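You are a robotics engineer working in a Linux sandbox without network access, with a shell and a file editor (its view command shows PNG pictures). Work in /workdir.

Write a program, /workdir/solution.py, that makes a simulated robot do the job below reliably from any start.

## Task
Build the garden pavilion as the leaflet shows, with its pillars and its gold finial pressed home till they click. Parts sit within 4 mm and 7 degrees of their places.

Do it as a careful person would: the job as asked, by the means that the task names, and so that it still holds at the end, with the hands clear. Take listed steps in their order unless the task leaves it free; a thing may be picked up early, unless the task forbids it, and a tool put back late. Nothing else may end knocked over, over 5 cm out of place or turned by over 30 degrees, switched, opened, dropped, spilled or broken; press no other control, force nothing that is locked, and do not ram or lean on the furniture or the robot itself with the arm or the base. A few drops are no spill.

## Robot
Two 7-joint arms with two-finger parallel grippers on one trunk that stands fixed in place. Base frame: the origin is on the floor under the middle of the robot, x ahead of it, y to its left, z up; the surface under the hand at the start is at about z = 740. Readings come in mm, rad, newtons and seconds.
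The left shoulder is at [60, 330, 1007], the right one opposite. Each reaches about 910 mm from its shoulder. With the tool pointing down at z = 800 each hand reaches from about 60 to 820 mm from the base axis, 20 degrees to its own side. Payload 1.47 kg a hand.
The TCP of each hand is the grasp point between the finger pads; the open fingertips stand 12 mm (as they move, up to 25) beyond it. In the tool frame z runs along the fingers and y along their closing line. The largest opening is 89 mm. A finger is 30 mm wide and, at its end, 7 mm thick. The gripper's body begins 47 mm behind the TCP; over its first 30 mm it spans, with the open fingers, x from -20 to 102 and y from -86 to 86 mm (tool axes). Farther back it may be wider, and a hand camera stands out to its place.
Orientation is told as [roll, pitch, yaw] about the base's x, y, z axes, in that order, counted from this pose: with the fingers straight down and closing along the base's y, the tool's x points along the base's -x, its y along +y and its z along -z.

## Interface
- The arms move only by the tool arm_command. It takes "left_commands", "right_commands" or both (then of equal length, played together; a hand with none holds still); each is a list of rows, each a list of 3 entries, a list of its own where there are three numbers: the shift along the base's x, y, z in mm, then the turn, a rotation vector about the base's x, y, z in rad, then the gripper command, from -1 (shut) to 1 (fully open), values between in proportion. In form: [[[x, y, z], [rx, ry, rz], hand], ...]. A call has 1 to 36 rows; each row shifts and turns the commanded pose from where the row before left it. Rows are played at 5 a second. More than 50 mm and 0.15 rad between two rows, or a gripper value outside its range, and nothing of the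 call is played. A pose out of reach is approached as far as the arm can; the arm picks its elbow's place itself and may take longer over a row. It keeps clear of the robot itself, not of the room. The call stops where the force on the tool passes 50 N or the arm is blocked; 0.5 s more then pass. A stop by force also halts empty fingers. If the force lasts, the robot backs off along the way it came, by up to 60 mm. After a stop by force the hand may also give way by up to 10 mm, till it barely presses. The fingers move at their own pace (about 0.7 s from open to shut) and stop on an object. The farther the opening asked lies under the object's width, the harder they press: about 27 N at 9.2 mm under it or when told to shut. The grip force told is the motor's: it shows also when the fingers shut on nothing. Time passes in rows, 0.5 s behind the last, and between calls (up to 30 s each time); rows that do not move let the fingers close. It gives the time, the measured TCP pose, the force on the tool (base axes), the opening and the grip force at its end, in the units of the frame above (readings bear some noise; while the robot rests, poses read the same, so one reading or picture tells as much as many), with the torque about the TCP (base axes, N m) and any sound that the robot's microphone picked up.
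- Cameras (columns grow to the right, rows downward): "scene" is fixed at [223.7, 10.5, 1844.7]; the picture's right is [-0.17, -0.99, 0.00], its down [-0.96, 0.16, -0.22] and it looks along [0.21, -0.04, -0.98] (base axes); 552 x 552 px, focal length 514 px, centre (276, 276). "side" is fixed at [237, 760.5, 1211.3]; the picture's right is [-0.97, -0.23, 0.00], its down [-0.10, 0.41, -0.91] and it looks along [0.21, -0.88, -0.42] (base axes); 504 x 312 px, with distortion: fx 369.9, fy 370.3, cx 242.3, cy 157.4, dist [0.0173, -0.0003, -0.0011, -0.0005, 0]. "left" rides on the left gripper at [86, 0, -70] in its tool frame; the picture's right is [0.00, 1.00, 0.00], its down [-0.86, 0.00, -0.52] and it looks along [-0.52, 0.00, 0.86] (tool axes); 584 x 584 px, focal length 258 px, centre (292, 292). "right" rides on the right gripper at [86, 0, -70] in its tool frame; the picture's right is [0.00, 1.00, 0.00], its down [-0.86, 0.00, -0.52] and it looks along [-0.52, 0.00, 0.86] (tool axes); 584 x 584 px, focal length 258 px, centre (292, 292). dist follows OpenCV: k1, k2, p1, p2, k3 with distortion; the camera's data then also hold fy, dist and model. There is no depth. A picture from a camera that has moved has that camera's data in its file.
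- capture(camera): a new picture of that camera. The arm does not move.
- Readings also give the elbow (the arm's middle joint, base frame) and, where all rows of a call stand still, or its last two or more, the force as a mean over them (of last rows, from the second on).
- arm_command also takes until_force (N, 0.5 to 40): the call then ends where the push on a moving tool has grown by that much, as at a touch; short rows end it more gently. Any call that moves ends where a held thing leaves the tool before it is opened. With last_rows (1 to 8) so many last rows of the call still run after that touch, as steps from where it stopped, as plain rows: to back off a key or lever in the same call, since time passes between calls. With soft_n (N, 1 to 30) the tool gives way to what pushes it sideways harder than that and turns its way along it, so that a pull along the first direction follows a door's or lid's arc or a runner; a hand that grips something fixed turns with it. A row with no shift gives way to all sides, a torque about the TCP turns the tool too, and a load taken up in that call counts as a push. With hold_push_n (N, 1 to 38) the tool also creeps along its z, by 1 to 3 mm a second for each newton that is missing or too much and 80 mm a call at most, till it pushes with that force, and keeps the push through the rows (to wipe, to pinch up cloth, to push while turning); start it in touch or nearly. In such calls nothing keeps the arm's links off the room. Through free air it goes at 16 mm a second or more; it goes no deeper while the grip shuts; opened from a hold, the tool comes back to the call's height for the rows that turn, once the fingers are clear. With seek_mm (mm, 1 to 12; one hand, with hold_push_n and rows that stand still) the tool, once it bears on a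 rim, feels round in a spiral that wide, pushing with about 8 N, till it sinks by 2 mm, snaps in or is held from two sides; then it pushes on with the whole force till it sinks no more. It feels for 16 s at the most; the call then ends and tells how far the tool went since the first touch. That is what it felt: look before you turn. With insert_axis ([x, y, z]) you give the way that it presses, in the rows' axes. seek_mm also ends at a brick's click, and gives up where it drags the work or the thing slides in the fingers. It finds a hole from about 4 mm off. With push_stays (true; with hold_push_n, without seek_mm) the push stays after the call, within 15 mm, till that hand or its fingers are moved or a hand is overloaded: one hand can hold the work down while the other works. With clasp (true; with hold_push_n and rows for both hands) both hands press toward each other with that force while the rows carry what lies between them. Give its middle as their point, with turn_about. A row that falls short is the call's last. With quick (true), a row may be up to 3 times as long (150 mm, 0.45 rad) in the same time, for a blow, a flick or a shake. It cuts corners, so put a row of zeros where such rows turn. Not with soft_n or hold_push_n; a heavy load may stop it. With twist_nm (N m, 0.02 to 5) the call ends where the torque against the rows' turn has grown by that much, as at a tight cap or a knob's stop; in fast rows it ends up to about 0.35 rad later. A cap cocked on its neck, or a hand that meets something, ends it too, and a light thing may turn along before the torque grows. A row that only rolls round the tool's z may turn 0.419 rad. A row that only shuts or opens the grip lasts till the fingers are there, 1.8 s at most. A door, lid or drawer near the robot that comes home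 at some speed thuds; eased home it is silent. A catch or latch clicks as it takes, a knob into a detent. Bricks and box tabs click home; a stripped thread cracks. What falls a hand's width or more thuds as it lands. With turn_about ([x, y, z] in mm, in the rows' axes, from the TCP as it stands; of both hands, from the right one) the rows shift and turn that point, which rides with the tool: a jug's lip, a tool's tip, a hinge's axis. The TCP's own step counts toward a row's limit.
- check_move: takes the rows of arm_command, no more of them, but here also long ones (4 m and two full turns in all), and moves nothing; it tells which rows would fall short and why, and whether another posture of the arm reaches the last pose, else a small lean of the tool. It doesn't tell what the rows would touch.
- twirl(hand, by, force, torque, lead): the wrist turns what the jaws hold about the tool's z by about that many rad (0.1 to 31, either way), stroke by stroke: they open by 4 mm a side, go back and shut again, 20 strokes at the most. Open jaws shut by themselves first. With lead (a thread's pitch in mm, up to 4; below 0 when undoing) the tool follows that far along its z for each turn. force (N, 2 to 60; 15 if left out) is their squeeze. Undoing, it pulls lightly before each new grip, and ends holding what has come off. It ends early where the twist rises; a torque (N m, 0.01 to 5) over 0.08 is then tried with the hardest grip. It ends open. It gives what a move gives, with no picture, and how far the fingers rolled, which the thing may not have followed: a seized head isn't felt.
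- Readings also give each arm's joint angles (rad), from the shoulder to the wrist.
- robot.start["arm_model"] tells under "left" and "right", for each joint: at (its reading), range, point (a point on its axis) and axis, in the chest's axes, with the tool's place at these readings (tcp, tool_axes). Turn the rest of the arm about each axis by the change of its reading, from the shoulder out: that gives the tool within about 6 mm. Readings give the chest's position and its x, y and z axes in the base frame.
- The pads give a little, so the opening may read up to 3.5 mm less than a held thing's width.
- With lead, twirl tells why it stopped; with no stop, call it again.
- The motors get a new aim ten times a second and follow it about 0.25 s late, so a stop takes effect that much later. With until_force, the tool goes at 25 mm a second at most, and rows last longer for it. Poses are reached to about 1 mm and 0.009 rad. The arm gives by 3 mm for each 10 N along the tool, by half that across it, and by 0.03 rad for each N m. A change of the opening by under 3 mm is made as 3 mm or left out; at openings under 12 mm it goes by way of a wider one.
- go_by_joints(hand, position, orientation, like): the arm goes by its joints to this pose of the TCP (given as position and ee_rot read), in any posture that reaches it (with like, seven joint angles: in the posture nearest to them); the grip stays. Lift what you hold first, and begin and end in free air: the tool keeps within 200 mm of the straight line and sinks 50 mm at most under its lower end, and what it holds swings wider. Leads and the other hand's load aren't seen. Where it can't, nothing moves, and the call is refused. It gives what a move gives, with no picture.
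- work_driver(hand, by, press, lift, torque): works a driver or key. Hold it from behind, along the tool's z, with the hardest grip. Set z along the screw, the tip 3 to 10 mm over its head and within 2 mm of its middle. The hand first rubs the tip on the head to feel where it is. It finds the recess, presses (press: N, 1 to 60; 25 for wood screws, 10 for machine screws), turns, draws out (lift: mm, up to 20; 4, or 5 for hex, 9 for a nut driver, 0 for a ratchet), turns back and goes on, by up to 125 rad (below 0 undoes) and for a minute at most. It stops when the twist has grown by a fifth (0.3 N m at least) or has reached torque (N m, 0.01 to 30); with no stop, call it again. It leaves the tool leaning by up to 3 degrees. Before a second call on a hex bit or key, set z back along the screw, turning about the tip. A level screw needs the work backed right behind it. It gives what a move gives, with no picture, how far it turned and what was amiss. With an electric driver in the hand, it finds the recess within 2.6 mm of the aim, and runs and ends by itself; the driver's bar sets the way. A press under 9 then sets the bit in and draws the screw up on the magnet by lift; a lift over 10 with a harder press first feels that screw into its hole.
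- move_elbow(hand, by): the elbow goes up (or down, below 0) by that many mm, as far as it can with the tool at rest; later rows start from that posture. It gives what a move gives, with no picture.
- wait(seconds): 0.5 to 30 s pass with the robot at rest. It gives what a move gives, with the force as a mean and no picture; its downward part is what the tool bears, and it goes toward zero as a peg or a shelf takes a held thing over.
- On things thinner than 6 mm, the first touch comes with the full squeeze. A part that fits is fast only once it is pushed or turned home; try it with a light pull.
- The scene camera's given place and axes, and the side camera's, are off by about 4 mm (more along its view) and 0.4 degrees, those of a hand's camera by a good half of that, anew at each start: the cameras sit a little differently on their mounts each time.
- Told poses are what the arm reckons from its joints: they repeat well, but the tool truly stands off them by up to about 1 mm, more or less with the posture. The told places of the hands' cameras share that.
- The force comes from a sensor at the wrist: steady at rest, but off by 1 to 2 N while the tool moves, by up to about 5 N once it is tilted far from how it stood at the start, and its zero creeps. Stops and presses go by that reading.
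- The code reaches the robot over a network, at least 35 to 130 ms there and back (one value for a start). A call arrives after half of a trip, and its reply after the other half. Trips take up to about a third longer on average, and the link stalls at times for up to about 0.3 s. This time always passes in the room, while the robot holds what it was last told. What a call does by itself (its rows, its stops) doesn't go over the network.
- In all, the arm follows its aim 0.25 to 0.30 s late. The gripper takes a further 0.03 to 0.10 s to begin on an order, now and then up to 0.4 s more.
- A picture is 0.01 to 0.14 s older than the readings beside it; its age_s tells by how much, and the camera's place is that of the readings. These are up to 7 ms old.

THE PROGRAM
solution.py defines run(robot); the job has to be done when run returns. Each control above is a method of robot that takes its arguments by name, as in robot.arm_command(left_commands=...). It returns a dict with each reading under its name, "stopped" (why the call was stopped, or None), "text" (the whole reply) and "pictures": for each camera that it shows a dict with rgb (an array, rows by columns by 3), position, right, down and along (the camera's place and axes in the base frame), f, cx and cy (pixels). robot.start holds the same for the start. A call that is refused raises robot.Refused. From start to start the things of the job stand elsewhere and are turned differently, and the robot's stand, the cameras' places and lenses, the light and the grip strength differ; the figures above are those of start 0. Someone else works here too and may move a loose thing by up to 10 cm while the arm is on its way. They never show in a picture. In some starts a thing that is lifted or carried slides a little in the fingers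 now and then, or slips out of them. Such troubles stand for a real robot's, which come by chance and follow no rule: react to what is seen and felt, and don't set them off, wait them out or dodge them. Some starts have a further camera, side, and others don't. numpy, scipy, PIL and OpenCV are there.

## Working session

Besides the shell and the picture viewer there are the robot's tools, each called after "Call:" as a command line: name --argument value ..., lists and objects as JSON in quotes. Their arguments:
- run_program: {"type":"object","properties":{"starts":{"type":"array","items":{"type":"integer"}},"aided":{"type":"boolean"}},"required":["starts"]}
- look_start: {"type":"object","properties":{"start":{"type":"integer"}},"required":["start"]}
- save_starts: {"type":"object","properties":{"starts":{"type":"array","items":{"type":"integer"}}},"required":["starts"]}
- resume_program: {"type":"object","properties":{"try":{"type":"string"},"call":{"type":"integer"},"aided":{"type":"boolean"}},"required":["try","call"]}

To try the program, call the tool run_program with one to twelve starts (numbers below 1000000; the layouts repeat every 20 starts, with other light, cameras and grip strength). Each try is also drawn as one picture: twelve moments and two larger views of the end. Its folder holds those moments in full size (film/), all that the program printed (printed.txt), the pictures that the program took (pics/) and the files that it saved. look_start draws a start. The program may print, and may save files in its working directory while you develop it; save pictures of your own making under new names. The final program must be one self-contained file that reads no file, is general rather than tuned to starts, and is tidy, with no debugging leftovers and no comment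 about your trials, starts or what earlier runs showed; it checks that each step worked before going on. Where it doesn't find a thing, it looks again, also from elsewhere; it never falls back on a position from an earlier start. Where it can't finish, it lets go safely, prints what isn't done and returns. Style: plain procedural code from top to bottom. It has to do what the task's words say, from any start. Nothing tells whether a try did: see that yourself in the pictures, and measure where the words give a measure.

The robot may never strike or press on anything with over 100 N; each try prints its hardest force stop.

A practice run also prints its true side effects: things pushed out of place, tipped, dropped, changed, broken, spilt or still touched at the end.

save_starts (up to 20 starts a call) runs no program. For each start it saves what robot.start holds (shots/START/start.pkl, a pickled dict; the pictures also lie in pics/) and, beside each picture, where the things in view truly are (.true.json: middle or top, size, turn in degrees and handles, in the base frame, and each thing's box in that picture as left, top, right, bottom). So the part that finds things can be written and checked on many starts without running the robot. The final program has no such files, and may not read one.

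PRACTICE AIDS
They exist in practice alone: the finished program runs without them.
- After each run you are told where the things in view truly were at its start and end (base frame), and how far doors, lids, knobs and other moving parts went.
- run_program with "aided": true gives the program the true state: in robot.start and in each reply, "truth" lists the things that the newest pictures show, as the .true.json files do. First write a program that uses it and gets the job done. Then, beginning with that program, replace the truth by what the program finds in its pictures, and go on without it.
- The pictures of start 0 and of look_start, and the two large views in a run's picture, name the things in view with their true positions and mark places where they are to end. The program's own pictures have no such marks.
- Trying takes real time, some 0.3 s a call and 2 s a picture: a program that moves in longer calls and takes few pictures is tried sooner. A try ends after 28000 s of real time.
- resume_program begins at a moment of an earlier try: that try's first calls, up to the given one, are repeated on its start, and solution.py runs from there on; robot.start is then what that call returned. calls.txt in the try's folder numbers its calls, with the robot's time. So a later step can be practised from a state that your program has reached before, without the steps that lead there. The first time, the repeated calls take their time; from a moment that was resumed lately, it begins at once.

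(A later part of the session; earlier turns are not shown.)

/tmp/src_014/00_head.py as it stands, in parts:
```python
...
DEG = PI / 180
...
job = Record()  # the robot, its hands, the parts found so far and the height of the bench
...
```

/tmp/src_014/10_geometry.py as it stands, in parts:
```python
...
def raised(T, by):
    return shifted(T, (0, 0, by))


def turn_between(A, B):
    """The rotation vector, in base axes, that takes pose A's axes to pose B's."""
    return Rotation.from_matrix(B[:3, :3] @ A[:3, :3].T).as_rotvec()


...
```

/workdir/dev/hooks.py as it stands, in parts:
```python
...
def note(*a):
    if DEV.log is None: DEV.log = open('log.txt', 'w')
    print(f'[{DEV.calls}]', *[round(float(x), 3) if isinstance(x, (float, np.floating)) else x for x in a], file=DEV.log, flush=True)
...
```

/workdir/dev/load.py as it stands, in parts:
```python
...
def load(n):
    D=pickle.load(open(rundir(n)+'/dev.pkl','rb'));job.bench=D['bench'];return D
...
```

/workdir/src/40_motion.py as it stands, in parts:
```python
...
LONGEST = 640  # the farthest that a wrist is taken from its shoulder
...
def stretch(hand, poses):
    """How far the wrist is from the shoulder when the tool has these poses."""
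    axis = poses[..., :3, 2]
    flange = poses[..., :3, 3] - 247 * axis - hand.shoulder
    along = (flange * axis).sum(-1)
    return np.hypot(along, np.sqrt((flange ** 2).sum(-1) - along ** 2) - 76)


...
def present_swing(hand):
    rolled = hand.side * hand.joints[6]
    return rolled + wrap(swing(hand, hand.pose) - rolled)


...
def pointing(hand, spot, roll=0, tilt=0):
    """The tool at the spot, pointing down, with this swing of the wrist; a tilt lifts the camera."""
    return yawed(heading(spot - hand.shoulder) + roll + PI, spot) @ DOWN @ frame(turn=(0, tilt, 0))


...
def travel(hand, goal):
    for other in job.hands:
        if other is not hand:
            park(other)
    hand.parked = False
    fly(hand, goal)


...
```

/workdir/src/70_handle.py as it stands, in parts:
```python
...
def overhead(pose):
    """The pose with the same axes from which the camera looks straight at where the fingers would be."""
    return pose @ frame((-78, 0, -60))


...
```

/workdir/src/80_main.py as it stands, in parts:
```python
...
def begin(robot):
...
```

```bash
cd /workdir && W=230 ./lg 16.23 93 150 all | cut -c1-230 | head -70
```

```text
[93] found table 0.898 [380.48 92.25 767.97] 179 NOTE
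[94] . l 0 sag 0 side 1 t 169.7 [376.6 147. 939.9] err [-0.5 0.5 0.2] [-5. -0. 1.] F [0.2 0.3 0.2] w 0.0 
[96] . l 0 sag 0 side 2 t 172.0 [434.6 98.9 939.4] err [0.4 0.2 -0.3] [-0. 2. -2.] F [0.5 0.6 -0.7] w 0.0 
[98] . l 0 sag 0 side 2 t 174.4 [389.7 38.7 940.3] err [-0.2 -0.2 0.6] [4. -3. 2.] F [0. 0.1 -0.2] w 0.0 
[100] . l 0 sag 0 side 1 t 176.9 [328. 79.9 939.5] err [0.3 0.2 -0.2] [-3. -4. 1.] F [-0.1 0.6 -0.3] w 0.0 
[101] ===== set up table left 29.844 [0. 90. 0.] 34 [298.49 141.77 762.54] [60. -0. -30. 0.]
[102] . l 2 t 181.1 [327.1 79.8 939.5] err [-0.7 0. 0.2] [-2. -1. 0.] F [-0.5 -0.2 -0.3] w 43.7 
[103] . l 0 sag -1 side 63 t 183.3 [303.5 71.5 834.6] err [-0.4 0.3 0.2] [3. 2. 2.] F [0.3 0.2 0.] w 43.7 
[104] . l 0 sag -15 side 70 t 187.4 [197.5 91.8 765.3] err [-83.1 29.1 -41.7] [396. 783. -272.] F [-4.5 0.6 0.2] w 48.8 stopped (left hand): the force on the tool passed its limit at 60 N (the readings are from afte 
[104] TROUBLE the left hand did not arrive
[105] . l 4 t 188.8 [198.1 91.8 816.3] err [0.6 0. -0.3] [-3. -4. 9.] F [0.2 0.1 -0.1] w 43.7 
[106] . l 0 sag -2 side 12 t 190.2 [324.4 56.2 852.7] err [0.4 0.3 0.2] [3. 2. 4.] F [-0.1 0.2 -0.3] w 43.7 
[107] . l 0 sag -3 side 7 t 191.6 [451.1 19.5 940.1] err [0.7 -0.4 0.4] [2. 2. 2.] F [0.2 0.1 -0.4] w 43.7 
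[109] . l 0 sag 0 side 1 t 194.1 [501.8 -34.5 940.1] err [0.2 -0.4 0.4] [-0. 3. -0.] F [-0.2 0.2 0.] w 43.7 
[111] . l 0 sag -0 side 1 t 196.5 [450.8 -88.2 939.5] err [0.2 0.1 -0.2] [2. 0. 1.] F [0. 0.2 -0.1] w 43.7 
[113] . l 0 sag 0 side 1 t 199.2 [393.6 -40.7 939.8] err [-0. -0.1 0.1] [-3. -0. 4.] F [0. 0.1 0.1] w 43.7 
[114] NOTE inspect 0.879 [0.11 0.03 -0.09] [0.01 0.01 -0.01]
[114] check table 0.081 0.999 [-0. -0.07 -0.6] 0.006
[115] . l 0 sag 0 side 6 t 201.4 [327. 79.7 939.6] err [-0.6 0. -0.1] [1. -5. -3.] F [0. -0.1 -0.1] w 43.7 
[117] . l 0 sag 0 side 1 t 203.8 [390.5 39. 939.4] err [0.6 0.1 -0.3] [2. -2. 2.] F [0. 0.1 0.] w 43.7 
[119] . l 0 sag 0 side 2 t 206.2 [434.5 98.9 940.] err [0.3 0.1 0.3] [-2. 4. 0.] F [-0.3 0.2 -0.3] w 43.7 
[121] . l 0 sag 0 side 3 t 208.6 [376.5 146.7 939.8] err [-0.6 0.2 0.] [-2. 2. 1.] F [0.4 0.5 -0.4] w 43.7 
[122] ===== set up table right 31.109 [0. 90. 0.] 34 [329.67 -84.25 762.54] [60. -0. -30. 0.]
[123] . r 2 t 213.0 [329.8 -539.7 1029.5] err [-0.1 0. 0.1] [0. 0. 0.] F [0. -0.2 0.1] w 44.1 
[124] . l 0 sag 0 side 9 t 214.4 [362.2 278. 970.] err [0.6 0.6 -0.1] [-1. -1. 2.] F [0.6 0.4 0.2] w 43.7 
[125] . l 0 sag 0 side 8 t 216.1 [345.3 408.4 1000.] err [-0.5 -0.3 -0.] [3. -0. 1.] F [0.2 0. -0.3] w 43.7 
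[126] . l 0 sag 0 side 7 t 217.6 [330.2 540.4 1029.6] err [0.2 0.4 -0.3] [2. 1. 3.] F [0.3 -0.3 -0.7] w 43.7 
[127] . r 0 sag 0 side 10 t 219.1 [317.3 -389.1 954.5] err [-0.3 0. 0.1] [-3. 2. -2.] F [-0.5 -0.4 0.6] w 44.1 
[128] . r 0 sag -1 side 20 t 221.2 [305. -238.3 879.7] err [-0.3 0.2 0.3] [0. -1. -1.] F [-0.7 0.1 0.5] w 44.1 
[129] REFUSED it found no way there; nothing moved
[130] . r 5 t 222.8 [293. -87.7 857.4] err [0. 0.2 -0.8] [-2. 1. 1.] F [-1.2 0.5 0.3] w 44.1 
[131] . r 0 sag 0 side 61 t 225.8 [280.5 62. 805.5] err [-0.2 -0.7 -0.6] [-1. -0. 1.] F [-1.5 -0.2 0.2] w 44.1 
[132] pick look table 0.861 0.833 [380.58 92.93 768.48] [0.1 0.67 0.5] 179.639
[133] . r 2 t 227.1 [280.6 62.7 818.5] err [0. 0.5 0.7] [-2. 1. -1.] F [-1.5 0.4 0.1] w 44.1 
[134] REFUSED it found no way there; nothing moved
[135] . r 4 t 230.2 [322.4 75.6 817.9] err [-45.8 -13.7 0.1] [4. 9. -3.] F [-1.5 0.2 0.5] w 44.1 
[135] TROUBLE the right hand did not arrive
[136] . r 2 t 231.2 [322.1 75.9 821.4] err [-0.3 0.3 -0.1] [0. 0. 0.] F [-1.8 0.6 0.3] w 44.1 
[137] . r 0 sag 0 side 283 t 234.7 [383.6 -6.7 878.8] err [-0.1 -0.4 -0.] [1. 2. 0.] F [-1.4 -0.5 0.7] w 44.1 
[138] . r 0 sag -6 side 5 t 236.4 [445. -88.5 940.1] err [0. -0.3 0.4] [2. -2. 2.] F [0.4 -0.1 -0.2] w 44.1 
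[140] . r 0 sag 0 side 1 t 239.0 [501.8 -39.8 939.8] err [0.4 -0. 0.1] [-2. -2. 3.] F [0.1 0. 0.2] w 44.1 
[142] . r 0 sag -2 side 1 t 241.3 [456.5 19.4 940.1] err [0.2 0.1 0.4] [1. -3. 6.] F [-0.2 -0.1 -0.1] w 44.1 
[144] . r 0 sag 0 side 1 t 243.9 [394. -22.5 939.9] err [-0.6 -0.3 0.2] [3. 3. 1.] F [0.1 -0.1 0.1] w 44.1 
[145] NOTE inspect 0.91 [0.51 1.12 -0.55] [0. 0. 0.06]
[145] check table 0.065 0.994 [0.29 -0.4 -0.42] 0.006
[146] . r 0 sag 0 side 5 t 246.6 [326.9 90.6 940.] err [0.4 0.3 0.3] [-2. -2. -4.] F [-0.2 -0.2 -0.1] w 44.1 
[148] . r 0 sag 0 side 1 t 249.2 [374.9 146.4 939.6] err [0.1 -0.4 -0.1] [-2. 2. -0.] F [-0.3 -0.3 -0.1] w 44.1 
[150] . r 0 sag -0 side 1 t 251.6 [433.8 101.4 940.1] err [-0.3 -0.5 0.4] [4. 3. -3.] F [0.1 -0.4 0.2] w 44.1 
```

```bash
cd /workdir && W=200 ./lg 15.10 60 125 | head -40; cat dev/load.py dev/one.py dev/resume.py dev/x_resume.py dev/ed.py; ls dev
```

```text
[64] found table 0.876 [291.58 44.11 744.72] 0 
[64] found blue beam 0.931 [409.23 74.14 744.85] 0 
[64] found blue beam 0.95 [408.44 150.24 745.19] 0 
[64] found green beam 0.939 [409.63 36.02 744.58] 0 
[64] found green beam 0.96 [408.79 112.21 745.02] 0 
[64] found pillar 0.76 [529.09 61.11 756.94] 0 
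[64] found pillar 0.781 [528.67 121.12 757.46] 0 
[64] found pillar 0.703 [528.21 181.17 756.39] 0 
[64] found railing 0.832 [408. 188.08 744.94] 1 
[64] found railing 0.838 [407.68 226.31 745.28] 0 
[64] found pillar 0.789 [527.72 241.49 757.73] 0 
[64] found railing 0.828 [407.39 264.11 745.53] 0 
[64] found capital 0.957 [290.99 98.1 745.15] 0 
[64] found capital 0.954 [290.46 150.11 745.44] 0 
[64] found capital 0.962 [289.85 202.19 745.49] 0 
[64] found capital 0.902 [294.97 271.21 745.51] 0 
[64] ===== table left 0.073 
[68] pick look table 1.0 1.0 [291.26 43.81 744.16] [-0.28 -0.15 -0.56] 0.077
[70] pick look table 0.72 0.932 [290.89 43.81 744.26] [-0.37 0.01 0.1] 0.642
[74] load [0.75 0.76 0.75 0.75] [0.19 0.3 -0.79 0.42 0.14 -0.] 
[79] load [0.48 0.48 0.44 0.44] [0.03 0.46 0.62 -0. -0.14 0.01] 
[79] building 0.94 [0.09 0.08 -0.42] [0.09 0.23 -0.5] 785
[81] load [0.32 0.32 0.32 0.32] [0.06 0.47 0.63 -0.04 -0.07 0.] 
[81] building 0.886 [-0.32 -0.25 0.27] [-0.68 -0.02 -1.02] 606
[81] line up 25.218 [0.41 -0.3] 0.0
[83] load [0.35 0.36 0.39 0.39] [0.08 0.41 0.64 0.11 -0.04 0.] 
[83] building 0.884 [0.3 0.03 0.15] [-0.85 0.09 0.09] 598
[83] line up 11.423 [-0.7 0.45] 0.0
[85] load [0.38 0.38 0.38 0.38] [0.05 0.44 0.63 0.02 -0.09 0.] 
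[85] building 0.903 [-0.26 -0.01 -0.17] [-0.27 0.39 0.17] 575
[85] line up 8.087 [0.55 -0.38] 0.0
[87] load [0.39 0.38 0.37 0.38] [0.07 0.33 0.62 0.26 -0.06 0.] 
[87] building 0.876 [0.08 0.06 0.16] [-0.22 0.19 -0.12] 578
[87] line up 4.554 [-0.8 0.61] 0.0
[90] load [0.37 0.37 0.38 0.38] [0.1 0.43 0.71 0.06 0.12 -0.] 
[90] building 0.916 [0.03 -0.08 -0.26] [-0.39 0.34 -0.48] 584
[90] line up 11.55 [0.3 -0.19] -0.0
[91] lowered [0. 0.] 3 -5.05 [-0.29 0.04] [-0.2 -0.6 0.]
[91] TROUBLE nothing bears the table
[96] load [0.37 0.38 0.39 0.39] [0.07 0.5 0.61 -0.02 -0.1 0.] 
import sys,glob,pickle
sys.path.insert(0,'/workdir/dev')
from vis import tile
for f in sorted(glob.glob('/workdir/src/*.py'))+['/workdir/dev/hooks.py']: exec(compile(open(f).read(),f,'exec'))
DEV.log=sys.stdout
job.random=np.random.default_rng(0);job.parts=[];job.bench=740.
def rundir(n): n=str(n).split('.');return glob.glob(f'/workdir/runs/{int(n[0]):03d}_start'+(n[1] if len(n)>1 else '*'))[0]
def load(n):
    D=pickle.load(open(rundir(n)+'/dev.pkl','rb'));job.bench=D['bench'];return D
def view(D,i,cam=None):
    v=D['views'][i];rgb=cv2.imdecode(v['png'],1)
    ld=v['load'] and new_part(v['load'][1],v['tool']@v['load_pose'])
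    return Record(index=i,call=v['call'],rgb=rgb,light=(rgb.astype('f')/255)**2.2,camera=v['camera'],tool=v['tool'],f=v['f'],centre=v['centre'],opening=v['opening'],hand=Record(name=v['hand'],grey=v['grey']),load=ld,load_pose=v['load_pose'],maps={},free=None)
def draw(v,group,size=500,half=None,centre=None,col=(0,255,255),gam=0.8):
    P=np.vstack([project(v,apply(T,p.kind.points)) for p,T in group]).clip(0,583) if group else np.array([[0,0],[583,583]])
    c=(P.min(0)+P.max(0))/2 if centre is None else np.array(centre,float)
    h=half or np.ptp(P,axis=0).max()/2+12;s=size/(2*h)
    M=np.array([[s,0,-(c[0]-h)*s],[0,s,-(c[1]-h)*s]])
    im=cv2.warpAffine(v.rgb[:,:,::-1],M,(size,size),flags=cv2.INTER_CUBIC);im=(255*(im/255.)**gam).astype('uint8')
    if group and col:
        for u in visible_edges(v,group)[1]:
            q=M@np.r_[u,1];cv2.circle(im,(int(q[0]*8),int(q[1]*8)),6 if s>2 else 2,col,-1,cv2.LINE_AA,3)
    cv2.putText(im,f'v{v.index} c{v.call}',(2,12),0,.4,(255,255,255),1)
    return im
def refit_setup(D,k):
    F=D['fits'][k];ps={i:new_part(n,T) for i,n,T in F['parts']};job.parts=list(ps.values())
    group=[(ps.get(i) or new_part(n,T),T) for i,n,T in F['group']]
    V=[view(D,i) for i in F['views']]
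    for v,i in zip(V,F['views']):
        if v.load: v.load=ps.get(D['views'][i]['load'][0],v.load)
    return F,group,V
def moved(group,result): M=result@inv(group[0][1]);return [(p,M@T) for p,T in group]
def save(ims,n,name='a'): cv2.imwrite(f'/workdir/pics/{name}.png',tile(ims,n))
# one.py size half cx,cy RUN:CALL:name[:k] ...
from dev.load import *
ims=[];size=int(sys.argv[1]);half=float(sys.argv[2]) or None;cen=tuple(map(float,sys.argv[3].split(','))) if ',' in sys.argv[3] else None;Ds={}
for a in sys.argv[4:]:
    run,c,name,*k=a.split(':');D=Ds[run]=Ds.get(run) or load(run);vi=min(range(len(D['views'])),key=lambda i:abs(D['views'][i]['call']-int(c)))
    ks=[k for k,F in enumerate(D['fits']) if vi in F['views'] and F['group'][0][1].startswith(name.rstrip('-'))]
    if not ks: job.parts=[];ims.append(draw(view(D,vi),[],size,half,cen));continue
    F,g,V=refit_setup(D,ks[int(k[0]) if k else 0]);g=moved(g,F['result']);ims.append(draw(V[F['views'].index(vi)],g,size,half,cen,gam=.7,col=None if name.endswith('-') else (0,255,255)))
save(ims,max(1,min(len(ims),1300//size)))
# resume.py RUN.START CALL : writes dev/x_resume.py
import sys,glob,base64,zlib,pickle
n=sys.argv[1].split('.');d=glob.glob(f'/workdir/runs/{int(n[0]):03d}_*start'+(n[1] if len(n)>1 else '*'))[0]
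S=pickle.load(open(f'{d}/state/{sys.argv[2]}.pkl','rb'))
for p in S['parts']: p.kind=None
b=base64.b64encode(zlib.compress(pickle.dumps(S))).decode()
open('/workdir/dev/x_resume.py','w').write(f"""
import base64, zlib
def begin(robot):
    vars(job).update(pickle.loads(zlib.decompress(base64.b64decode('{b}'))))
    job.robot = robot; DEV.calls = {sys.argv[2]}
    for p in job.parts: p.kind = KIT[p.name]
    old = job.places; job.places = leaflet()
    for a, b in zip(job.places, old): a.part, a.clicked, a.presses = b.part, b.clicked, b.presses
    keep(robot.start)
""")
print(d)

import base64, zlib
def get_ready(robot):
    vars(job).update(pickle.loads(zlib.decompress(base64.b64decode('eJzNWns8VVn7P0QkTSl00fTqrgtTkSld1gkVERreSDh39jnOrXOpIyXk0skujB3TTfeGamqSaqYa66T7Zd5URFcpkZRLSDe8aztNU94znPTp12/9sfc5a3/XXs/3+a7nWWvtvSP11t2yprSW5YQVrs/kCFkYgZsL5QJxmA2NJZJwbARyvozLkEgYYQTeVcpi8BkSIoXA9Vsx6MyWhYk5ZI1u8CRCuSqe+IGwcuuC60wlPDw85rSg0npwo8gIppPhcB+D4kdW8VQiDuHwrhKGkC0SELipukf1XxuamMsK5XMIvBeNFsIRciQMmUhCY6ED6gczwU1pNCZX9r+X8D5tbsMKsbdDJno5zUbnFCIW9Uny7PFR6/cAXF8qY8g4JAQbtLrX6JUnfBwycxJtJ+4pWbHrFgvvwhWyiNW9MqUK5xO2UX7RAxodbt9aM0OOG2EMKU3OFcpsJxBuFNyQ/MkJ4UiI1fp3aAqcIscHfGRYm+4taDRxmIImF6pp07w5HLY3Z5EciUE6FhuKG7epmjNk+5MuHmpXU9womC5uTJNwWCKhVCaRs2RkI33cQMhWy5aCjIolnHSYhLqFjpteLIEZ4Lpyu78Fw7r/r1xKp14GldRmewd7z82ULI+fl244T6BqN71R6BhHMGNbNRTzGSyOlAgkBxA5FqQE3tObKxDzOR4MAUcqZrSaPErtej0hqkOeljGYpMB6YpGUQ2BjMGvSROy79wa66cW1mvjhmNJsYqR6/NYAilblU3GTqB3hSJfguiIh8gDiw5DICGyGmi3mjM3E9UK5Qjbhgc36J5ZzEYcuR08NCWypBpanLj1rslcCL9YRC3wnDQwSvB1/5noktel+MjjvoITiBM+yeQj3IjrOxr5WCI4prI+mlwerngz1fHvtfhA8l/fom4ghIji6oOvgZwh3hLa3pMf1eO046DPlXL6MWIUbBjO4fLkEKemmg4ICY0iQRnqYkZPhLu+6Ozt1noLW8JUz5cy/qaKBwOWTyaF9pu2r4NrG0ra4ttfb4rRTC5sXSGDeH6jEweZ3IFD04i3f2SOHmmb2H1/uogQzCmUnpz8JA8XGhrPH0aOpL149mmzko4T7K32bvBFufbZPnsWsUHB72dkz07Ppqn0TJuxYnxMGiSNvPFdVhMI5ng3BFxEuo6C0yLhAO4GwwFVYkJsORlNrEeW+5ycwsEKTFojQlxRB9U9Wqs9fTITSh85TachpLo3KnPDZSrAxqyW2+pUnMJnOnFm+MJoac2vCrVkuSpg/m7aTjKYkHrOnWdICwIxTnmWPF6jurZlWC3094XG+zUaL3AXQJa1S8hbhLt1wOEMp7JQIT71vF7kqn3wBEdo4+f9NJBz43ccsCDltxtFEr+ETlMAuvc/Ki9sCoM6kmYV7EiOoRiB6F/c7Jbx5N8PeD+EG8cGmhpkYcO5tw9yVSFcJpqRU9XcIBGfXxQzn9sPgjgBhWh3CJZcJn8bmd0qEB422VSVXv0QkqDQ795+ut8V9MRHCpaWVdOS02QOZYQI7JTBrPp5maEIF9TUPHB8pIqhXTMXPy+yUsPFoPpeMhIAlNazUZ0EgPnPRRL3uAlXgn8PmZ26cDuNCD9Ddu9LgbWmlLhkJuwZb1DFvdEoE14ZB/XkpjzVODQYSNKFwhSEdzA0GAaa2I3YnT33XC2zjbOpfvX+M66h8phhHOhQjxrGocY1zPCj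ts32DoqUaVmG+Y3bcGw0Cd3qYL2NHU82m2PUVIOfiV20f3kc47+0DJp62DgU1tzHXRXeDVQclJ/bZTgiFe6nO/enPhoPH2Y3ceoSPGl96T36lU2KY2BQOrrymOSKOfE5E/JNz/ypfKC11LMLTAqs1lchpsS4tzkvMJaDqMv9h/bSXOUt7PO/jeTOSKjGfPJ9tLoErSwSjHiHcaNtF2V6T2WD0kpLc3jhdNc51SJDVDR2QOObCS+PJbFhyJ3/jK4T7vsAj4NqlTokQ8yg9dWaY5rnhy4qgah/3xUSgUrdMq0FOs/jD0Nr6NxGYnp54kBgyCvw7/YGFJVrGLtnw2hX+LoLDRz6+fw/hRA5mJ3L3iwF1Qf7NaFOBast+0wQvk5Fwzjn9+1EHxHD9ncHJVQi3Mbr0xzQtl7FtRKjv/zrjW6HGSMANWAwxV8bgf80lK3WhdqxIMViMj/So61CPIJcEAwbyn8GCks0XJyqBynVCvK9qPFC8brIy4UZT9/x63MrWXglDwrf28kU4JjO0D8WbCwI96oe4bKer1uXbjOq/0gZu27pbFLmAC5OfG5Y3IBzkZg3Oj1itneUf67G5VJW1ObpKY1DUfcVV66fooPhUHYzjAwNIHVZY7bibbKMEe/A3ISN97WCEPvHgCCOa6mjQp0XXRgkTjOtS5iMcp95+6Ek+D9xwLChyHS5QLXm6Y+yoGntQG2apmMbmwebtxk3kDNHlp4Llp6I6pUP8YdGd4SuffQEd2vj5C8YD/qk6KOJf9SF1OHDs27J1KB50LPvzXw4aBdbQb/YemRJBzdp32u/2RCXkK5NzyXgIHDFz3kUpBowLSo9OWkpXBe1+QN0wdxh8nZW2wkmBweBhYekvEE7P3SDx1rJO6VB4xXxjytOvoUOb621wn6LD1k/VofTwjuvk8rXL3nIf6ylKIE29G+uXNQjucY7ovmtFBNXvl+XOPaYgHa69mUQuX2vHOi4qlweBsvM17FJDgWrCGeeF/AVDgL4qpspRFAQHvVAEkMvXFbMexdzrXF5qXuinO++gxryEd2Py5RxLJoch+KyZ4h88/b50FBlB2vFCilhhLAznfCgKz1mHQulQl/KaeT/EIT/q3qFI/JpiQc/V6ZY+fHfYHDewIrYwknqRj4dnvomFO+i7g8MQzvfGPU9VlgBkmZ1XcKPoqv45/FBW1lzgnu5z6ny6AD4z7yOsJeeVo05p6fc6l6f2Jq/Azao16aLm9PXWUZ8kiALb2glBLh0NWGeKHHiM7m/EnboWFLtkTzSsYQPngnWZFlcjqaZ11x/1pK6F+L7z3D4IV7J4w9KZC4LB+BHjmxNGCFQlTzJKGjawofm/xt+8/HMwNHmb6kcKcq90+bpbnROk27Ph2Wl5mgPFKETC4Qi1iZQvutWLpH+CMCxM8bEwAm2EuRv/SJnQGAP+oN7q+yPa88lH+KQQZQ052cMq+A3saGrE2R9WxiNH05+MPhSOcP+acyHDpysPmF487RhRGaxyLIhaukqfBxvfOM3DKMbQ5c4xHrmy8jnAX9Nsn9AZYZpOW4inszUKo+b0OYKo/u8EwdtGilaC+NbS/QOQoz2NvB4mI0GOVxfZpK6ZBuLj6lk50RFUozvF8xKQgxtbvA/VItzRkf6CjEtskP3w6eL/XApWNd/ZtLFnARuaLrRzHnVzCjh3Ms2A3P+9CXg4OLBzgkxxYnrkSzWmLtyIz5CEcCwlIlHwF51TOsBF0rQjRgrDc0Q68HzJQyh5iEQHJJTHR7x6LOEK2aIlllKZSMIJ+0rUNqxH5RVHa2o8AlFhtKViJBUw+PyvKVErj0xMex7pmnh0DeYKuZ+5yf1MDq4i7TlkvOfAwfUxhpAt/eB9Gq7H5wTLCFxPymVzyLdThlJMJOezORINLxG7xLZS66fuwkNtwlaZ+qxIpLa+9NJjchnS9hpvtW64klAJKd3i62D1VUAxnVkvMClTvzFD1gg1Nf7brXMGJiU+RWnE9nBGaiougI8ND1BTHFlwW/Tv5jV968CKFzby7CgB0BE/dSFf2Bnsn7ZhqDkTHjpetXpb3gt4fqzLyineLDAyecD38/WYIPDM4b7kPFEdMfe2fk5vlTZuxfVCJFwx4daf/EEGZfuesmRSPzpT6e88xRcx2IQH3o0809p9cUsyP2Ldy61fahko71VBv7GnDPY033Xr4ZVlgJJ/NWf68jtQtIlSO2BvGbw/tvhp87oymC+w8x8ukAAKZrx5dcBFSAQ0X3UeEgg2baWsnXw4EuLO+o+OoMSepxPqeeD+v7UaUHhXMUMSymETq3A9mYjPbod66zhdL6P+eRmV/EhqMFnMk9TU9YNFEpYmun+1tm0t199FxUuovtsFqDaCJ+IKZZrGiYG6+aQ9tdfmMnuVwt4rVRe3zbw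HJ2efX5yzZQOcdaSuKV+hSw033T+7ZGkMbDXucj14HcE7IUtZpeZoIBJzhK0P19vefxR5c0N1o0mtTNrPAdu6JFttcq0AJuw8Yf3Gh+CMpECwpXERuKi75eD1BBl1ed/K169Qfdfu3Zi/ulbARRfw8MJ4d7B/2qXTRmh7kH+9umEOUwyUC/bFODPp4MokD4NKJJlh9TDCqn+SdpIZsEQCAQr7dgeX4RjrkgzvCsBjbbfumfgQ3B1oMm6JlAVYmya5CdbJqBL/Zqwbql9QOWfBr94VsCkrsDjfKAiUiJsbpz2IpCoe1syTpGDv9LKa6j/WLAlt5OGN47X0BgstLTUmw0rM0SIW4lgjDipQLLgrX5rloFgYs2rwrrlML9T990oi6Rc4ybsqCaJ6neg7dktSyyDb+qBF6/VfW05as/6AyfONa7JyT+e4up+fs22ML/y57+DyJmRuv67r+5Xe0DIW9IVydogmO3XVo7BX23Zkq49mEn0JNwSTETwVStGtn2DwTpJLM20Tr6r1/C7x8s6339R8w/NnRDmgDBoW88uOUrQcHTvPL+yX1oDiXdHY9G93M1/W3iMfB+g6CMIyN/pCOeXiLp3JniDXYHWS9EYtqA/y3xe9zRfMMG1KfoNw7JGWo682+cKi6DwvbFkNmNszctyckZ7Q2JQv/7GLH+DkH7xM3i+/McMi2K6PVu7m3UBGuvXjFXbsIUuW+o7jmOozlab20D3U1INX3AHZiJShSnKG2Vf9a65C6QhvLB3R8lPEIkC5//T0NskBWPXqsijYxBEmmOWV1aEx8+rYIc8u8lBIUeV61dtngIqBR/wTIxeBvaEE0BWHguPKRX1LEO7+rfDQ1RkO2pEtQ0YqeeXtcm3NQ7IIdWYdIVa1/sfXqrlWtdtUnU4r4Ls0+y693lT33aCx6V+ptbW34LPArzWnQjil2HNNmjAajgpIzG2w0nlPL9UpgV/+phagvNpPb/4L9UB7q+nW6qyqbqVNViXGZZTY94oBPsUih1gkFH9GOZ50VQKL+p91SouMoBpmPru/AdVX+eorYr+JgeEHrgxyVs0GcoXVtN/GiVWwBBcqZs0CpkUVNueKJHDYsSyvCiTQt6tCy+cj/2klkKFu+6PIAWYYe9yMBj52W5amImOCH3GfL/YTwwctiweDmAjqU9x+8G5Uf8b+u5oxhdFw6FB9duRbL5Btl3v6EDLS5l1Ge7xmBR9NATD3yYaxVchIb6Pf9C3XaGlkzw6MfBK/rc9lZEScCX3TmNTZgPJHVtHLvWhJ8VvZ4MZbV0EPi5/D56H6YucKWQvq3F66b0FT89CpFNuIonUv8oB1UJ8AEv/4rtdb1yEF00+wjqaj+0EVa6NnptcU7Yw012hk+zk0jkDTGp/LIpciStxAxpFIyK/iPtjjinS12OMa/nFjCPn4uq9x2k+UiUrw6gdWP1VMPxAek5Y05nok1c9I5DVoohLqfBs0iPz0YvAPec8edcWAbe/5ytrbwaqWHwHf0+IbKCoszCoyxOA8uuIl+fjaicZ7SzP7lNdrFIw2G9So6+VoaiE/e2v9BJAnJon8zStVm7078XxV7vH0JCiqLT79pLkaDDSMSlCc9wSzTzxwp22JonLddJ+gerjcdfeQBoSb6PD74+WF7mCqLrY1+0iEinNt9wvCfy6Yc7Emf62nJ0wcs8K2GfE6lWh2qIurtryUal7qvfuhGSmv+GPfP0z5gNEebRg10putCgOSwPXzvhPrkeWDnL612lFtBQZuWXlpeORSqvmPhlG1iOmqRpb5SYQz3rFs4QDcHx5e+5IwM1uiohXT+y+L8AdxbEkT4T0WnN4cNxFN+GDug996nnPrFCOz3MqzJ+ueaWC0VRtGV9a6f79qxzNgbGVy9JJlEQzbqcxxWDMDdA+Nc6iaEE5Niw8hTlsWAfxhtDAW4YqDz5muWEQHU3futG3xi1C5Hl/KzovzgXoOBXP+HLEQ2tRIwsi5t27hqNjqzmnUPbPXE/eJTzQwytaG0QuzuRtdJFfha9ugU4cuVMGwiNlLAw/w4BCn6fmjc6OoXSMuco5eqALDJ0toHIR7+fCnLf3ygkDMm+0j+v0pVzWGnrSo7hcME6zftCwJ48DhY8aPJp+trtx19j97XDrFSNijxv+09fvPKzEfnjv5pIVOHuTkQUkSE2BR2DosB7uGZWJlvKFk/fdk/RteT/KRDNqgMaQympTDESJ3yG3+C+58SVI='))))
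    job.robot = robot; DEV.calls = 656
    for p in job.parts: p.kind = KIT[p.name]
    old = job.places; job.places = leaflet()
    for a, b in zip(job.places, old): a.part = b.part
    keep(robot.start)
import glob
def sub(f,a,b):
    f=glob.glob(f'/workdir/src/{f}*.py')[0];s=open(f).read(); assert s.count(a)>=1,(f,a); open(f,'w').write(s.replace(a,b))
def fn(f,name,text):
    """replace top-level def name"""
    import re
    f=glob.glob(f'/workdir/src/{f}*.py')[0];s=open(f).read();a=s.index(f'\ndef {name}(')+1
    m=re.search(r'\n\n\n(?=\S|\Z)',s[a:]);b=a+m.end() if m else len(s)
    open(f,'w').write(s[:a]+(text.strip('\n')+'\n\n\n' if text else '')+s[b:])
base.py
cal0.pkl
cal0.py
col.py
data0.py
dims.py
ed.py
fit0.py
gam.py
head.py
hooks.py
load.py
one.py
resume.py
sh.py
t_bare.py
t_find.py
t_inhand.py
t_load.py
t_plan.py
tr2.py
v.py
vis.py
x_drop.py
x_elbow.py
x_resume.py
x_survey.py
```

```bash
cd /workdir && grep -E '^\[(10[2-5]|12[7-9]|13[0-7])\]' runs/016_start23/log.txt | sed -E 's/ +/ /g; s/err.* j / j /' | cut -c1-170; ./lg 16.23 150 330 | grep -E "TROUBLE|=====|REFUS" | cut -c1-150; python3 - <<'E'
import pickle,glob,numpy as np
np.set_printoptions(suppress=True,precision=2,linewidth=200)
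S=pickle.load(open('shots/0/start.pkl','rb'))
m=S['arm_model']['left']
for k in m: print(k,np.array(m[k]).round(2).tolist())
print(np.array(S['arm_model']['right']['range']).round(2).tolist())
E
```

```text
[102] . l 2 t 181.1 [327.1 79.8 939.5]  j [ 0.9 -0.3 -0.1 2.4 -0. 1. -2.1] 
[103] . l 0 sag -1 side 63 t 183.3 [303.5 71.5 834.6]  j [ 1.1 -0.3 -0.3 2.9 1.1 0.2 -1.6] 
[104] . l 0 sag -15 side 70 t 187.4 [197.5 91.8 765.3]  j [ 1.3 0. 0. 2.7 -0.6 0.8 1.6] stopped (left hand): the force on the tool passed its limit at 60 N (the readings 
[104] TROUBLE the left hand did not arrive
[105] . l 4 t 188.8 [198.1 91.8 816.3]  j [ 1.3 -0.1 0. 2.7 -0.5 1. 1.5] 
[127] . r 0 sag 0 side 10 t 219.1 [ 317.3 -389.1 954.5]  j [-0.2 -1. 0. 2.9 -0.1 1. 0.3] 
[128] . r 0 sag -1 side 20 t 221.2 [ 305. -238.3 879.7]  j [ 1. -1.2 -0.5 3.2 -1.1 1. 1.4] 
[129] REFUSED it found no way there; nothing moved
[130] . r 5 t 222.8 [293. -87.7 857.4]  j [ 1.2 -0.4 -0.2 2.9 -1.4 0.7 2.2] 
[131] . r 0 sag 0 side 61 t 225.8 [280.5 62. 805.5]  j [-0.4 -1.2 1.8 2.7 -0.6 -0.1 2.1] 
[132] pick look table 0.861 0.833 [380.58 92.93 768.48] [0.1 0.67 0.5 ] 179.639
[133] . r 2 t 227.1 [280.6 62.7 818.5]  j [-0.3 -1.1 1.8 2.7 -0.6 -0.1 2. ] 
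[134] REFUSED it found no way there; nothing moved
[135] . r 4 t 230.2 [322.4 75.6 817.9]  j [-0.3 -1.7 1.9 2.4 1.8 0.4 0.2] 
[135] TROUBLE the right hand did not arrive
[136] . r 2 t 231.2 [322.1 75.9 821.4]  j [-0.3 -1.7 1.9 2.4 1.8 0.4 0.2] 
[137] . r 0 sag 0 side 283 t 234.7 [383.6 -6.7 878.8]  j [ 1.4 0.1 -0.4 2.2 -0.6 0.9 2.1] 
[153] ===== set up table left 31.634 [0. 90. 0.] 34 [303.11 -105.77 762.54] [60. -0. -30. 0.]
[160] REFUSED it found no way there; nothing moved
[169] TROUBLE the fingers met something on their way to the table
[187] ===== set up table left 32.632 [0. 90. 0.] 34 [302.8 139.73 762.54] [61. 0. -30. 0.]
[197] TROUBLE the fingers met something on their way to the table
[215] ===== set up table right 33.384 [0. 90. 0.] 34 [308.93 18.5 762.54] [61. -0. -30. 0.]
[223] REFUSED it found no way there; nothing moved
[230] TROUBLE the fingers met something on their way to the table
[248] ===== set up table left 31.15 [0. 90. 0.] 34 [317.53 -124.06 762.54] [61. 0. -30. 0.]
[255] REFUSED it found no way there; nothing moved
[259] TROUBLE the table is no longer where it was
at [1.08, -0.48, -0.41, 2.12, -0.19, 1.47, -2.41]
range [[-3.05, 3.05], [-2.02, 2.06], [-3.05, 3.05], [-0.05, 3.16], [-3.05, 3.05], [-1.66, 3.11], [-3.05, 3.05]]
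point [[60.0, 330.0, 0.0], [60.0, 330.0, 0.0], [-3.8, 448.0, 260.5], [35.0, 420.3, 282.5], [305.3, 199.7, 322.7], [305.3, 199.7, 322.7], [362.2, 149.3, 225.7]]
axis [[0.0, 0.0, -1.0], [0.88, 0.48, 0.0], [0.22, -0.4, -0.89], [0.64, 0.75, -0.18], [-0.74, 0.66, 0.1], [0.66, 0.75, 0.0], [-0.0, -0.0, 1.0]]Traceback (most recent call last):
  File "<stdin>", line 5, in <module>
numpy._core._exceptions._UFuncOutputCastingError: Cannot cast ufunc 'multiply' output from dtype('float64') to dtype('bool') with casting rule 'same_kind'
```

```bash
cd /workdir && W=200 ./lg 16.26 94 175 all | grep -v "sag -\?[0-3] side [0-9] " | sed -E 's/ t [0-9.]+//' | cut -c1-190 | head -60
```

```text
[94] found table 0.748 [461.86 96.47 773.31] 155 NOTE
[102] ===== set up table left 28.294 [0. 67.5 0.] 34 [379.4 -115.86 754.51] [-27. -0. 60. 0.]
[103] . l 2 [411.2 83. 940.6] err [0.2 -0.1 0.1] [1. 2. 1.] F [0.3 0. 0.3] w 44.1 
[106] . l 0 sag -2 side 20 [462.2 72.9 859.4] err [-0.1 0.5 0.4] [1. 4. -0.] F [-0.1 -0.2 0.4] w 44.1 
[107] pick look table 0.68 0.956 [461.71 97.3 773.57] [-0.15 0.83 0.26] 155.013
[109] pick look table 0.709 0.97 [461.59 97.08 773.05] [-0.12 -0.22 -0.53] 155.04
[110] . l 5 {'until_force': 4} [461.1 115.1 816.8] err [-0.3 0.1 -0.2] [1. 2. -1.] F [0.4 0. 0.5] w 44.1 
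[111] . l 13 {'until_force': 4} [461.7 115.1 778.3] err [0.2 0.1 8.7] [1. 2. -1.] F [0.4 -0.4 0.7] w 44.1 STOP 12 changed by as much as was asked; the comma 
[111] TROUBLE the fingers met something on their way to the table
[112] . l 4 [460.4 114.7 828.3] err [-1.3 -0.4 -0.2] [0. -2. 3.] F [0.3 0.2 0.3] w 44.1 
[113] . l 0 sag -4 side 21 [508.3 31.1 940.5] err [0.2 0.5 0.3] [3. 2. -0.] F [0. -0.3 0.2] w 44.1 
[120] NOTE inspect 0.8 [0.1 0.02 -0.19] [-0.01 0. 0.01]
[120] check table 0.06 0.999 [0.25 -0.15 -0.77] 0.005
[128] ===== set up table left 28.405 [0. 67.5 0.] 34 [394.94 147.74 754.51] [-28. 0. 60. 0.]
[129] . l 2 [452.1 156.8 940.3] err [-0.2 0. 0.] [1. 1. -2.] F [0.1 0. 0.4] w 44.1 
[130] . l 0 sag -5 side 15 [460.9 73.9 858.4] err [-0.7 0.3 -0.4] [1. -2. -1.] F [0. 0.3 0.6] w 44.1 
[131] pick look table 0.719 0.953 [461.87 97.17 773.5] [0.28 0.09 0.45] 155.316
[133] pick look table 0.684 0.971 [462.1 97.09 773.23] [0.23 -0.08 -0.27] 155.257
[134] . l 5 {'until_force': 4} [462.6 114.8 816.6] err [0.7 -0.1 0.] [-1. 4. 0.] F [0.2 0.2 0.1] w 44.1 
[135] . l 13 {'until_force': 4} [461.8 114.9 778.1] err [-0.2 -0. 8.4] [-1. 4. 0.] F [0.1 -0.1 0.4] w 44.1 STOP 12 changed by as much as was asked; the comma 
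[135] TROUBLE the fingers met something on their way to the table
[136] . l 4 [460.9 114.8 828.4] err [-0.9 -0.1 -0.2] [0. -3. 1.] F [0. 0. 0.4] w 44.1 
[137] . l 0 sag -4 side 21 [507.8 30.5 940.4] err [-0.3 -0.1 0.2] [2. 0. -4.] F [0.4 -0.1 0.5] w 44.1 
[144] NOTE inspect 0.811 [-0.01 -0.07 0.17] [0.01 -0.01 -0.05]
[144] check table 0.06 0.999 [0.21 -0.14 -0.61] 0.004
[152] ===== set up table left 31.114 [0. 67.5 0.] 34 [399.47 60.19 754.51] [58. -0. -30. 0.]
[153] . l 2 [452.7 156.4 940.4] err [0.1 -0.3 0.] [-0. 2. -1.] F [0.2 -0.4 -0.2] w 44.1 
[154] . l 0 sag -1 side 60 [456.4 183.6 839.7] err [-0.7 0.2 0.4] [3. -1. -1.] F [0.3 -0.1 0.5] w 44.1 
[155] . l 0 sag -53 side 104 [461.8 210.4 812.3] err [0.3 0.1 -0.] [-2. -1. 1.] F [0.1 -0.4 -0.2] w 44.1 
[156] pick look table 0.221 0.041 [461.3 98.8 773.06] [-0.8 1.71 -0.17] 155.156
[156] TROUBLE the table is no longer where it was
[157] . l 0 sag -5 side 3 [459.7 88.1 876.4] err [0.4 -0. 0.3] [-0. -3. -4.] F [0.3 -0.6 -0.1] w 44.1 
[158] . l 0 sag -8 side 6 [457.1 -34.4 939.8] err [0.3 0.3 -0.4] [2. 2. 2.] F [0.1 -0.2 -0.9] w 44.1 
[165] NOTE inspect 0.795 [-0. -0.73 0.02] [-0.01 0. -0.28]
[165] check table 0.068 0.999 [0.41 0.02 -0.53] 0.007
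[165] search table [462.09 102.91 760.6]
[173] gone blue beam 0.146
[173] gone blue beam 0.139
[173] gone green beam 0.202
[173] gone green beam 0.19
[173] gone pillar 0.189
[173] gone railing 0.245
[173] gone capital 0.235
[173] gone capital 0.213
[173] found blue beam 0.976 [516.12 128.91 746.31] 0 NOTE
[173] found blue beam 0.929 [510.31 205.02 746.23] 0 NOTE
[173] found green beam 0.879 [519.1 90.38 746.25] 1 NOTE
[173] found green beam 0.953 [513.15 167.85 746.35] 4 NOTE
[173] found pillar 0.757 [637.37 124.46 758.24] 0 NOTE
[173] found pillar 0.812 [632.34 184.16 758.17] 0 NOTE
[173] found pillar 0.806 [627.75 244.3 758.29] 0 NOTE
[173] found pillar 0.788 [623.14 304.21 758.2] 1 NOTE
[173] found railing 0.801 [507.48 243.68 746.1] 1 NOTE
[173] found railing 0.741 [505. 281.27 745.65] 0 NOTE
[173] found capital 0.916 [396.21 146.04 746.24] 1 NOTE
[173] found capital 0.892 [392.33 197.53 746.32] 1 NOTE
[173] found capital 0.904 [388.97 252.41 746.3] 1 NOTE
[173] search table [509.85 265.65 740.59]
```

```bash
cd /workdir && ./lg 16.27 940 1200 | grep -E "found|=====|TROUBLE" | head -14; ls runs/016_start27/state | sort -n | tr '\n' ' '; cat dev/t_bare.py; cat build.py
```

```text
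[978] found finial 0.916 [483. -268.79 757.82] 106 NOTE
[986] ===== set up finial right 8.145 [0. 90. 0.] 19 [600.03 -292.43 754.35] [16. -0. -0. 0.]
[1014] found finial 0.822 [599.66 -291.88 754.04] 87 NOTE
[1022] ===== set up finial right 5.733 [0. 90. 0.] 19 [532.13 -314.23 754.35] [-3. 3. -0. 0.]
[1048] found finial 0.794 [533.48 -313.73 753.83] 83 NOTE
[1056] ===== set up finial right 7.142 [0. 90. 0.] 19 [637.61 -316.62 754.35] [1. -3. 7. 0.]
[1081] found finial 0.86 [637.7 -316.98 753.98] 88 NOTE
[1089] ===== set up finial right 8.493 [0. 90. 0.] 19 [467.11 -252.59 754.35] [-2. -8. -0. 0.]
[1117] found finial 0.837 [468.04 -255.48 753.38] 84 NOTE
[1125] ===== set up finial right 7.881 [0. 90. 0.] 19 [633.08 -291.27 754.35] [1. -2. 7. 0.]
[1153] found finial 0.889 [633.5 -290.82 754.44] 89 NOTE
[1161] ===== set up finial right 8.998 [0. 90. 0.] 19 [585.4 -298.16 754.35] [-1. -9. -0. 0.]
[1187] found finial 0.9 [585.53 -298.97 754.05] 85 NOTE
[1195] ===== set up finial right 8.938 [0. 90. 0.] 19 [534.73 -302.72 754.35] [-5. 2. -0. 0.]
61.pkl 75.pkl 84.pkl 125.pkl 157.pkl 191.pkl 223.pkl 263.pkl 279.pkl 288.pkl 324.pkl 353.pkl 368.pkl 377.pkl 457.pkl 518.pkl 552.pkl 581.pkl 609.pkl 625.pkl 633.pkl 675.pkl 710.pkl 738.pkl 763.pkl 791.pkl 807.pkl 816.pkl 867.pkl 901.pkl 917.pkl 926.pkl 969.pkl 1005.pkl 1040.pkl 1073.pkl 1108.pkl 1144.pkl 1178.pkl 1212.pkl 1245.pkl 1280.pkl 1313.pkl 1346.pkl from dev.load import *
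ims=[]
for run in sys.argv[1:]:
    D=load(run)
    for idx in (range(20,24),):
        V=[view(D,i) for i in idx]
        c=np.mean([v.camera[:3,3] for v in V],0)
        for v in V:
            colour_map(v,'red')
            tone=np.log(cv2.GaussianBlur(v.rgb.astype(np.float32),(0,0),0.6).sum(2)+12)
            v.maps['bare']=ramp(np.abs(ndimage.gaussian_laplace(tone,1.2))+0.5*ndimage.gaussian_gradient_magnitude(tone,1),0.03,0.015).astype('f')
            v.maps['tone']=(v.rgb.mean(2)/255).astype('f')
        corner=np.array([c[0]-280,c[1]-280,job.bench+4])
        b=carve('bare',V,corner,[280,280,1])[0];t=carve('tone',V,corner,[280,280,1])[0]**.5
        d=ndimage.distance_transform_edt(b>0.5)*2
        im=np.dstack([t,t+0.3*(d>10),t+0.5*(b<=.5)]).clip(0,1)
        ims.append(cv2.resize((im*255).astype('uint8'),(420,420)))
save(ims,3)
import sys,glob,re
# usage: build.py final | build.py dev [extra file]
mode=sys.argv[1]
text=''.join(open(f).read() for f in sorted(glob.glob('/workdir/src/*.py')))
if mode=='final':
    text=''.join(l for l in text.splitlines(True) if not l.rstrip().endswith('#DEV')).rstrip()+'\n'
else:
    text+=open('/workdir/dev/hooks.py').read()
    if len(sys.argv)>2: text+=open(sys.argv[2]).read()
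    text+='''
_run = run
def run(robot):
    try: _run(robot)
    finally:
        note('real', time.time() - DEV.t0, 'cpu', time.process_time()); dev_save()
'''
open('/workdir/solution.py','w').write(text)
compile(text,'solution.py','exec');print(len(text.splitlines()),'lines')
```

```bash
cd /workdir && cat > dev/x_reach.py <<'E'
def run(robot):
    begin(robot); job.parts = []
    hand = job.hands[1]; out = []
    shown = 0
    for x, y in product((300, 400, 520, 640), (-80, 100, 300, 480)):
        for roll in np.arange(-135, 136, 45) * DEG * (1 if present_swing(hand) < 0 else -1):
            up = pointing(hand, np.array([x, y, 900.]), roll)
            if stretch(hand, up) > LONGEST: continue
            try: travel(hand, up)
            except Trouble as t: note(x, y, roll, t); continue
            for tilt in (-36, 30, 45, 60):
                a = pointing(hand, np.array([x, y, 900.]), roll, tilt * DEG)
                b = raised(a, -90)
                poses = [hand.pose, a, overhead(b), b, raised(b, -45)]
                rows = [[(q[:3, 3] - p[:3, 3]).tolist(), turn_between(p, q).tolist(), 1] for p, q in zip(poses, poses[1:])]
                r = robot.check_move(left_commands=rows)
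                out.append((x, y, round(roll / DEG), tilt, b, r['text']))
    pickle.dump(out, open('reach.pkl', 'wb'))
E
python3 build.py dev dev/x_reach.py
```

```text
1586 lines
```

Call:
resume_program --try "017_start35" --call 0

```text
refused: call: 1 to 781 in that try
```

Call:
resume_program --try "017_start35" --call 1

```text
start 35: the program ran to its end; ended at 274 s after 549 calls; force stops 0; side effects: none; picture: runs/018_start35/film.png
truly, at the start (base frame, mm): stone terrace middle [563.0, -78.0, 755.0], turned -70.0 degrees; tiny round table middle [397.0, 100.0, 760.0], turned -90.0 degrees; gold capital middle [545.0, 387.0, 746.0], turned -118.0 degrees; gold capital middle [397.0, 258.0, 752.0], turned -90.0 degrees; gold capital middle [397.0, 206.0, 752.0], turned -90.0 degrees; gold capital middle [397.0, 154.0, 752.0], turned -90.0 degrees; lattice railing middle [515.0, 319.0, 763.0], turned 0.0 degrees; lattice railing middle [515.0, 281.0, 763.0], turned 0.0 degrees; lattice railing middle [515.0, 243.0, 763.0], turned 0.0 degrees; blue beam middle [515.0, 205.0, 751.0], turned 0.0 degrees; blue beam middle [515.0, 129.0, 751.0], turned 0.0 degrees; green beam middle [515.0, 167.0, 751.0], turned 0.0 degrees; green beam middle [515.0, 91.0, 751.0], turned 0.0 degrees; large roof middle [575.0, -415.0, 778.0], turned -94.0 degrees; window storey middle [393.0, -453.0, 761.0], turned -103.0 degrees; small roof middle [441.0, -286.0, 776.0], turned -94.0 degrees
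truly, at the end (base frame, mm): stone terrace middle [563.0, -78.0, 755.0], turned -70.0 degrees; tiny round table middle [397.0, 100.0, 760.0], turned -90.0 degrees; gold capital middle [545.0, 387.0, 746.0], turned -118.0 degrees; gold capital middle [397.0, 258.0, 752.0], turned -90.0 degrees; gold capital middle [397.0, 206.0, 752.0], turned -90.0 degrees; gold capital middle [397.0, 154.0, 752.0], turned -90.0 degrees; lattice railing middle [515.0, 319.0, 763.0], turned 0.0 degrees; lattice railing middle [515.0, 281.0, 763.0], turned 0.0 degrees; lattice railing middle [515.0, 243.0, 763.0], turned 0.0 degrees; blue beam middle [515.0, 205.0, 751.0], turned 0.0 degrees; blue beam middle [515.0, 129.0, 751.0], turned 0.0 degrees; green beam middle [515.0, 167.0, 751.0], turned 0.0 degrees; green beam middle [515.0, 91.0, 751.0], turned 0.0 degrees; large roof middle [575.0, -415.0, 778.0], turned -94.0 degrees; window storey middle [393.0, -453.0, 761.0], turned -103.0 degrees; small roof middle [441.0, -286.0, 776.0], turned -94.0 degrees
```

```bash
cd /workdir && python3 - <<'E'
import pickle,re,collections,numpy as np
O=pickle.load(open('runs/018_start35/reach.pkl','rb'))
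C=collections.Counter(re.sub(r'-?[0-9.]+','#',o[5])[:260] for o in O)
for k,v in C.most_common(6): print(v,k)
G=collections.defaultdict(dict)
for x,y,r,t,b,txt in O: 
    m=re.findall(r'row (\d)',txt)
    G[x,y].setdefault(r,{})[t]='-' if b[0,2]<-0.3 else (m[0] if m else '.')
print(' '*10,*[f'{r:4d}' for r in range(-135,136,45)])
for k in G: print(f'{k[0]:4d} {k[1]:4d} ',*[''.join(G[k][r].values()) if r in G[k] else '    ' for r in range(-135,136,45)])
E
```

```text
346 every row is in reach
19 left hand would fall short: row #, #, #, # (row #: the arm is stretched; short by # mm and # rad; no clear posture reaches the last pose from here; it does with the tool turned by [#, #, #] rad about the base axes)
11 left hand would fall short: row # (row #: the arm is stretched; short by # mm and # rad; another posture of the arm reaches the last pose)
6 left hand would fall short: row # (row #: the arm would meet the robot's body; short by # mm and # rad; another posture of the arm reaches the last pose)
6 left hand would fall short: row #, # (row #: the arm is stretched; short by # mm and # rad; another posture of the arm reaches the last pose)
5 left hand would fall short: row #, # (row #: the arm would meet the robot's body; short by # mm and # rad; another posture of the arm reaches the last pose)
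           -135  -90  -45    0   45   90  135
 300  -80  .--- .--- .... .... -... -221 ...2
 300  100  .--- .--- .... -222 -... -... ....
 300  300  3--- .... -343 -111 -334 .... 3---
 300  480  .... -... -... -211 .... ..-- .---
 400  -80  .--- .--- .... -... -... -.22 ..22
 400  100  .--- ..-- .... -..2 -... -... ....
 400  300  .--- .... -... -222 -... .... .---
 400  480  ...- .... -... -.22 .... ...- .---
 520  -80  .--- .--- 1... -... -... -... .211
 520  100  .--- ..-- .... -... -... .... ..22
 520  300  .--- .... -... -... -... .... .---
 520  480  ..-- .... -... -... .... .... .---
 640  100  .--- ...- 1... -... -... .... .11-
 640  300  .--- .... -... -... -... .... .---
 640  480  .2-- .... -... -... .... .... .---
```

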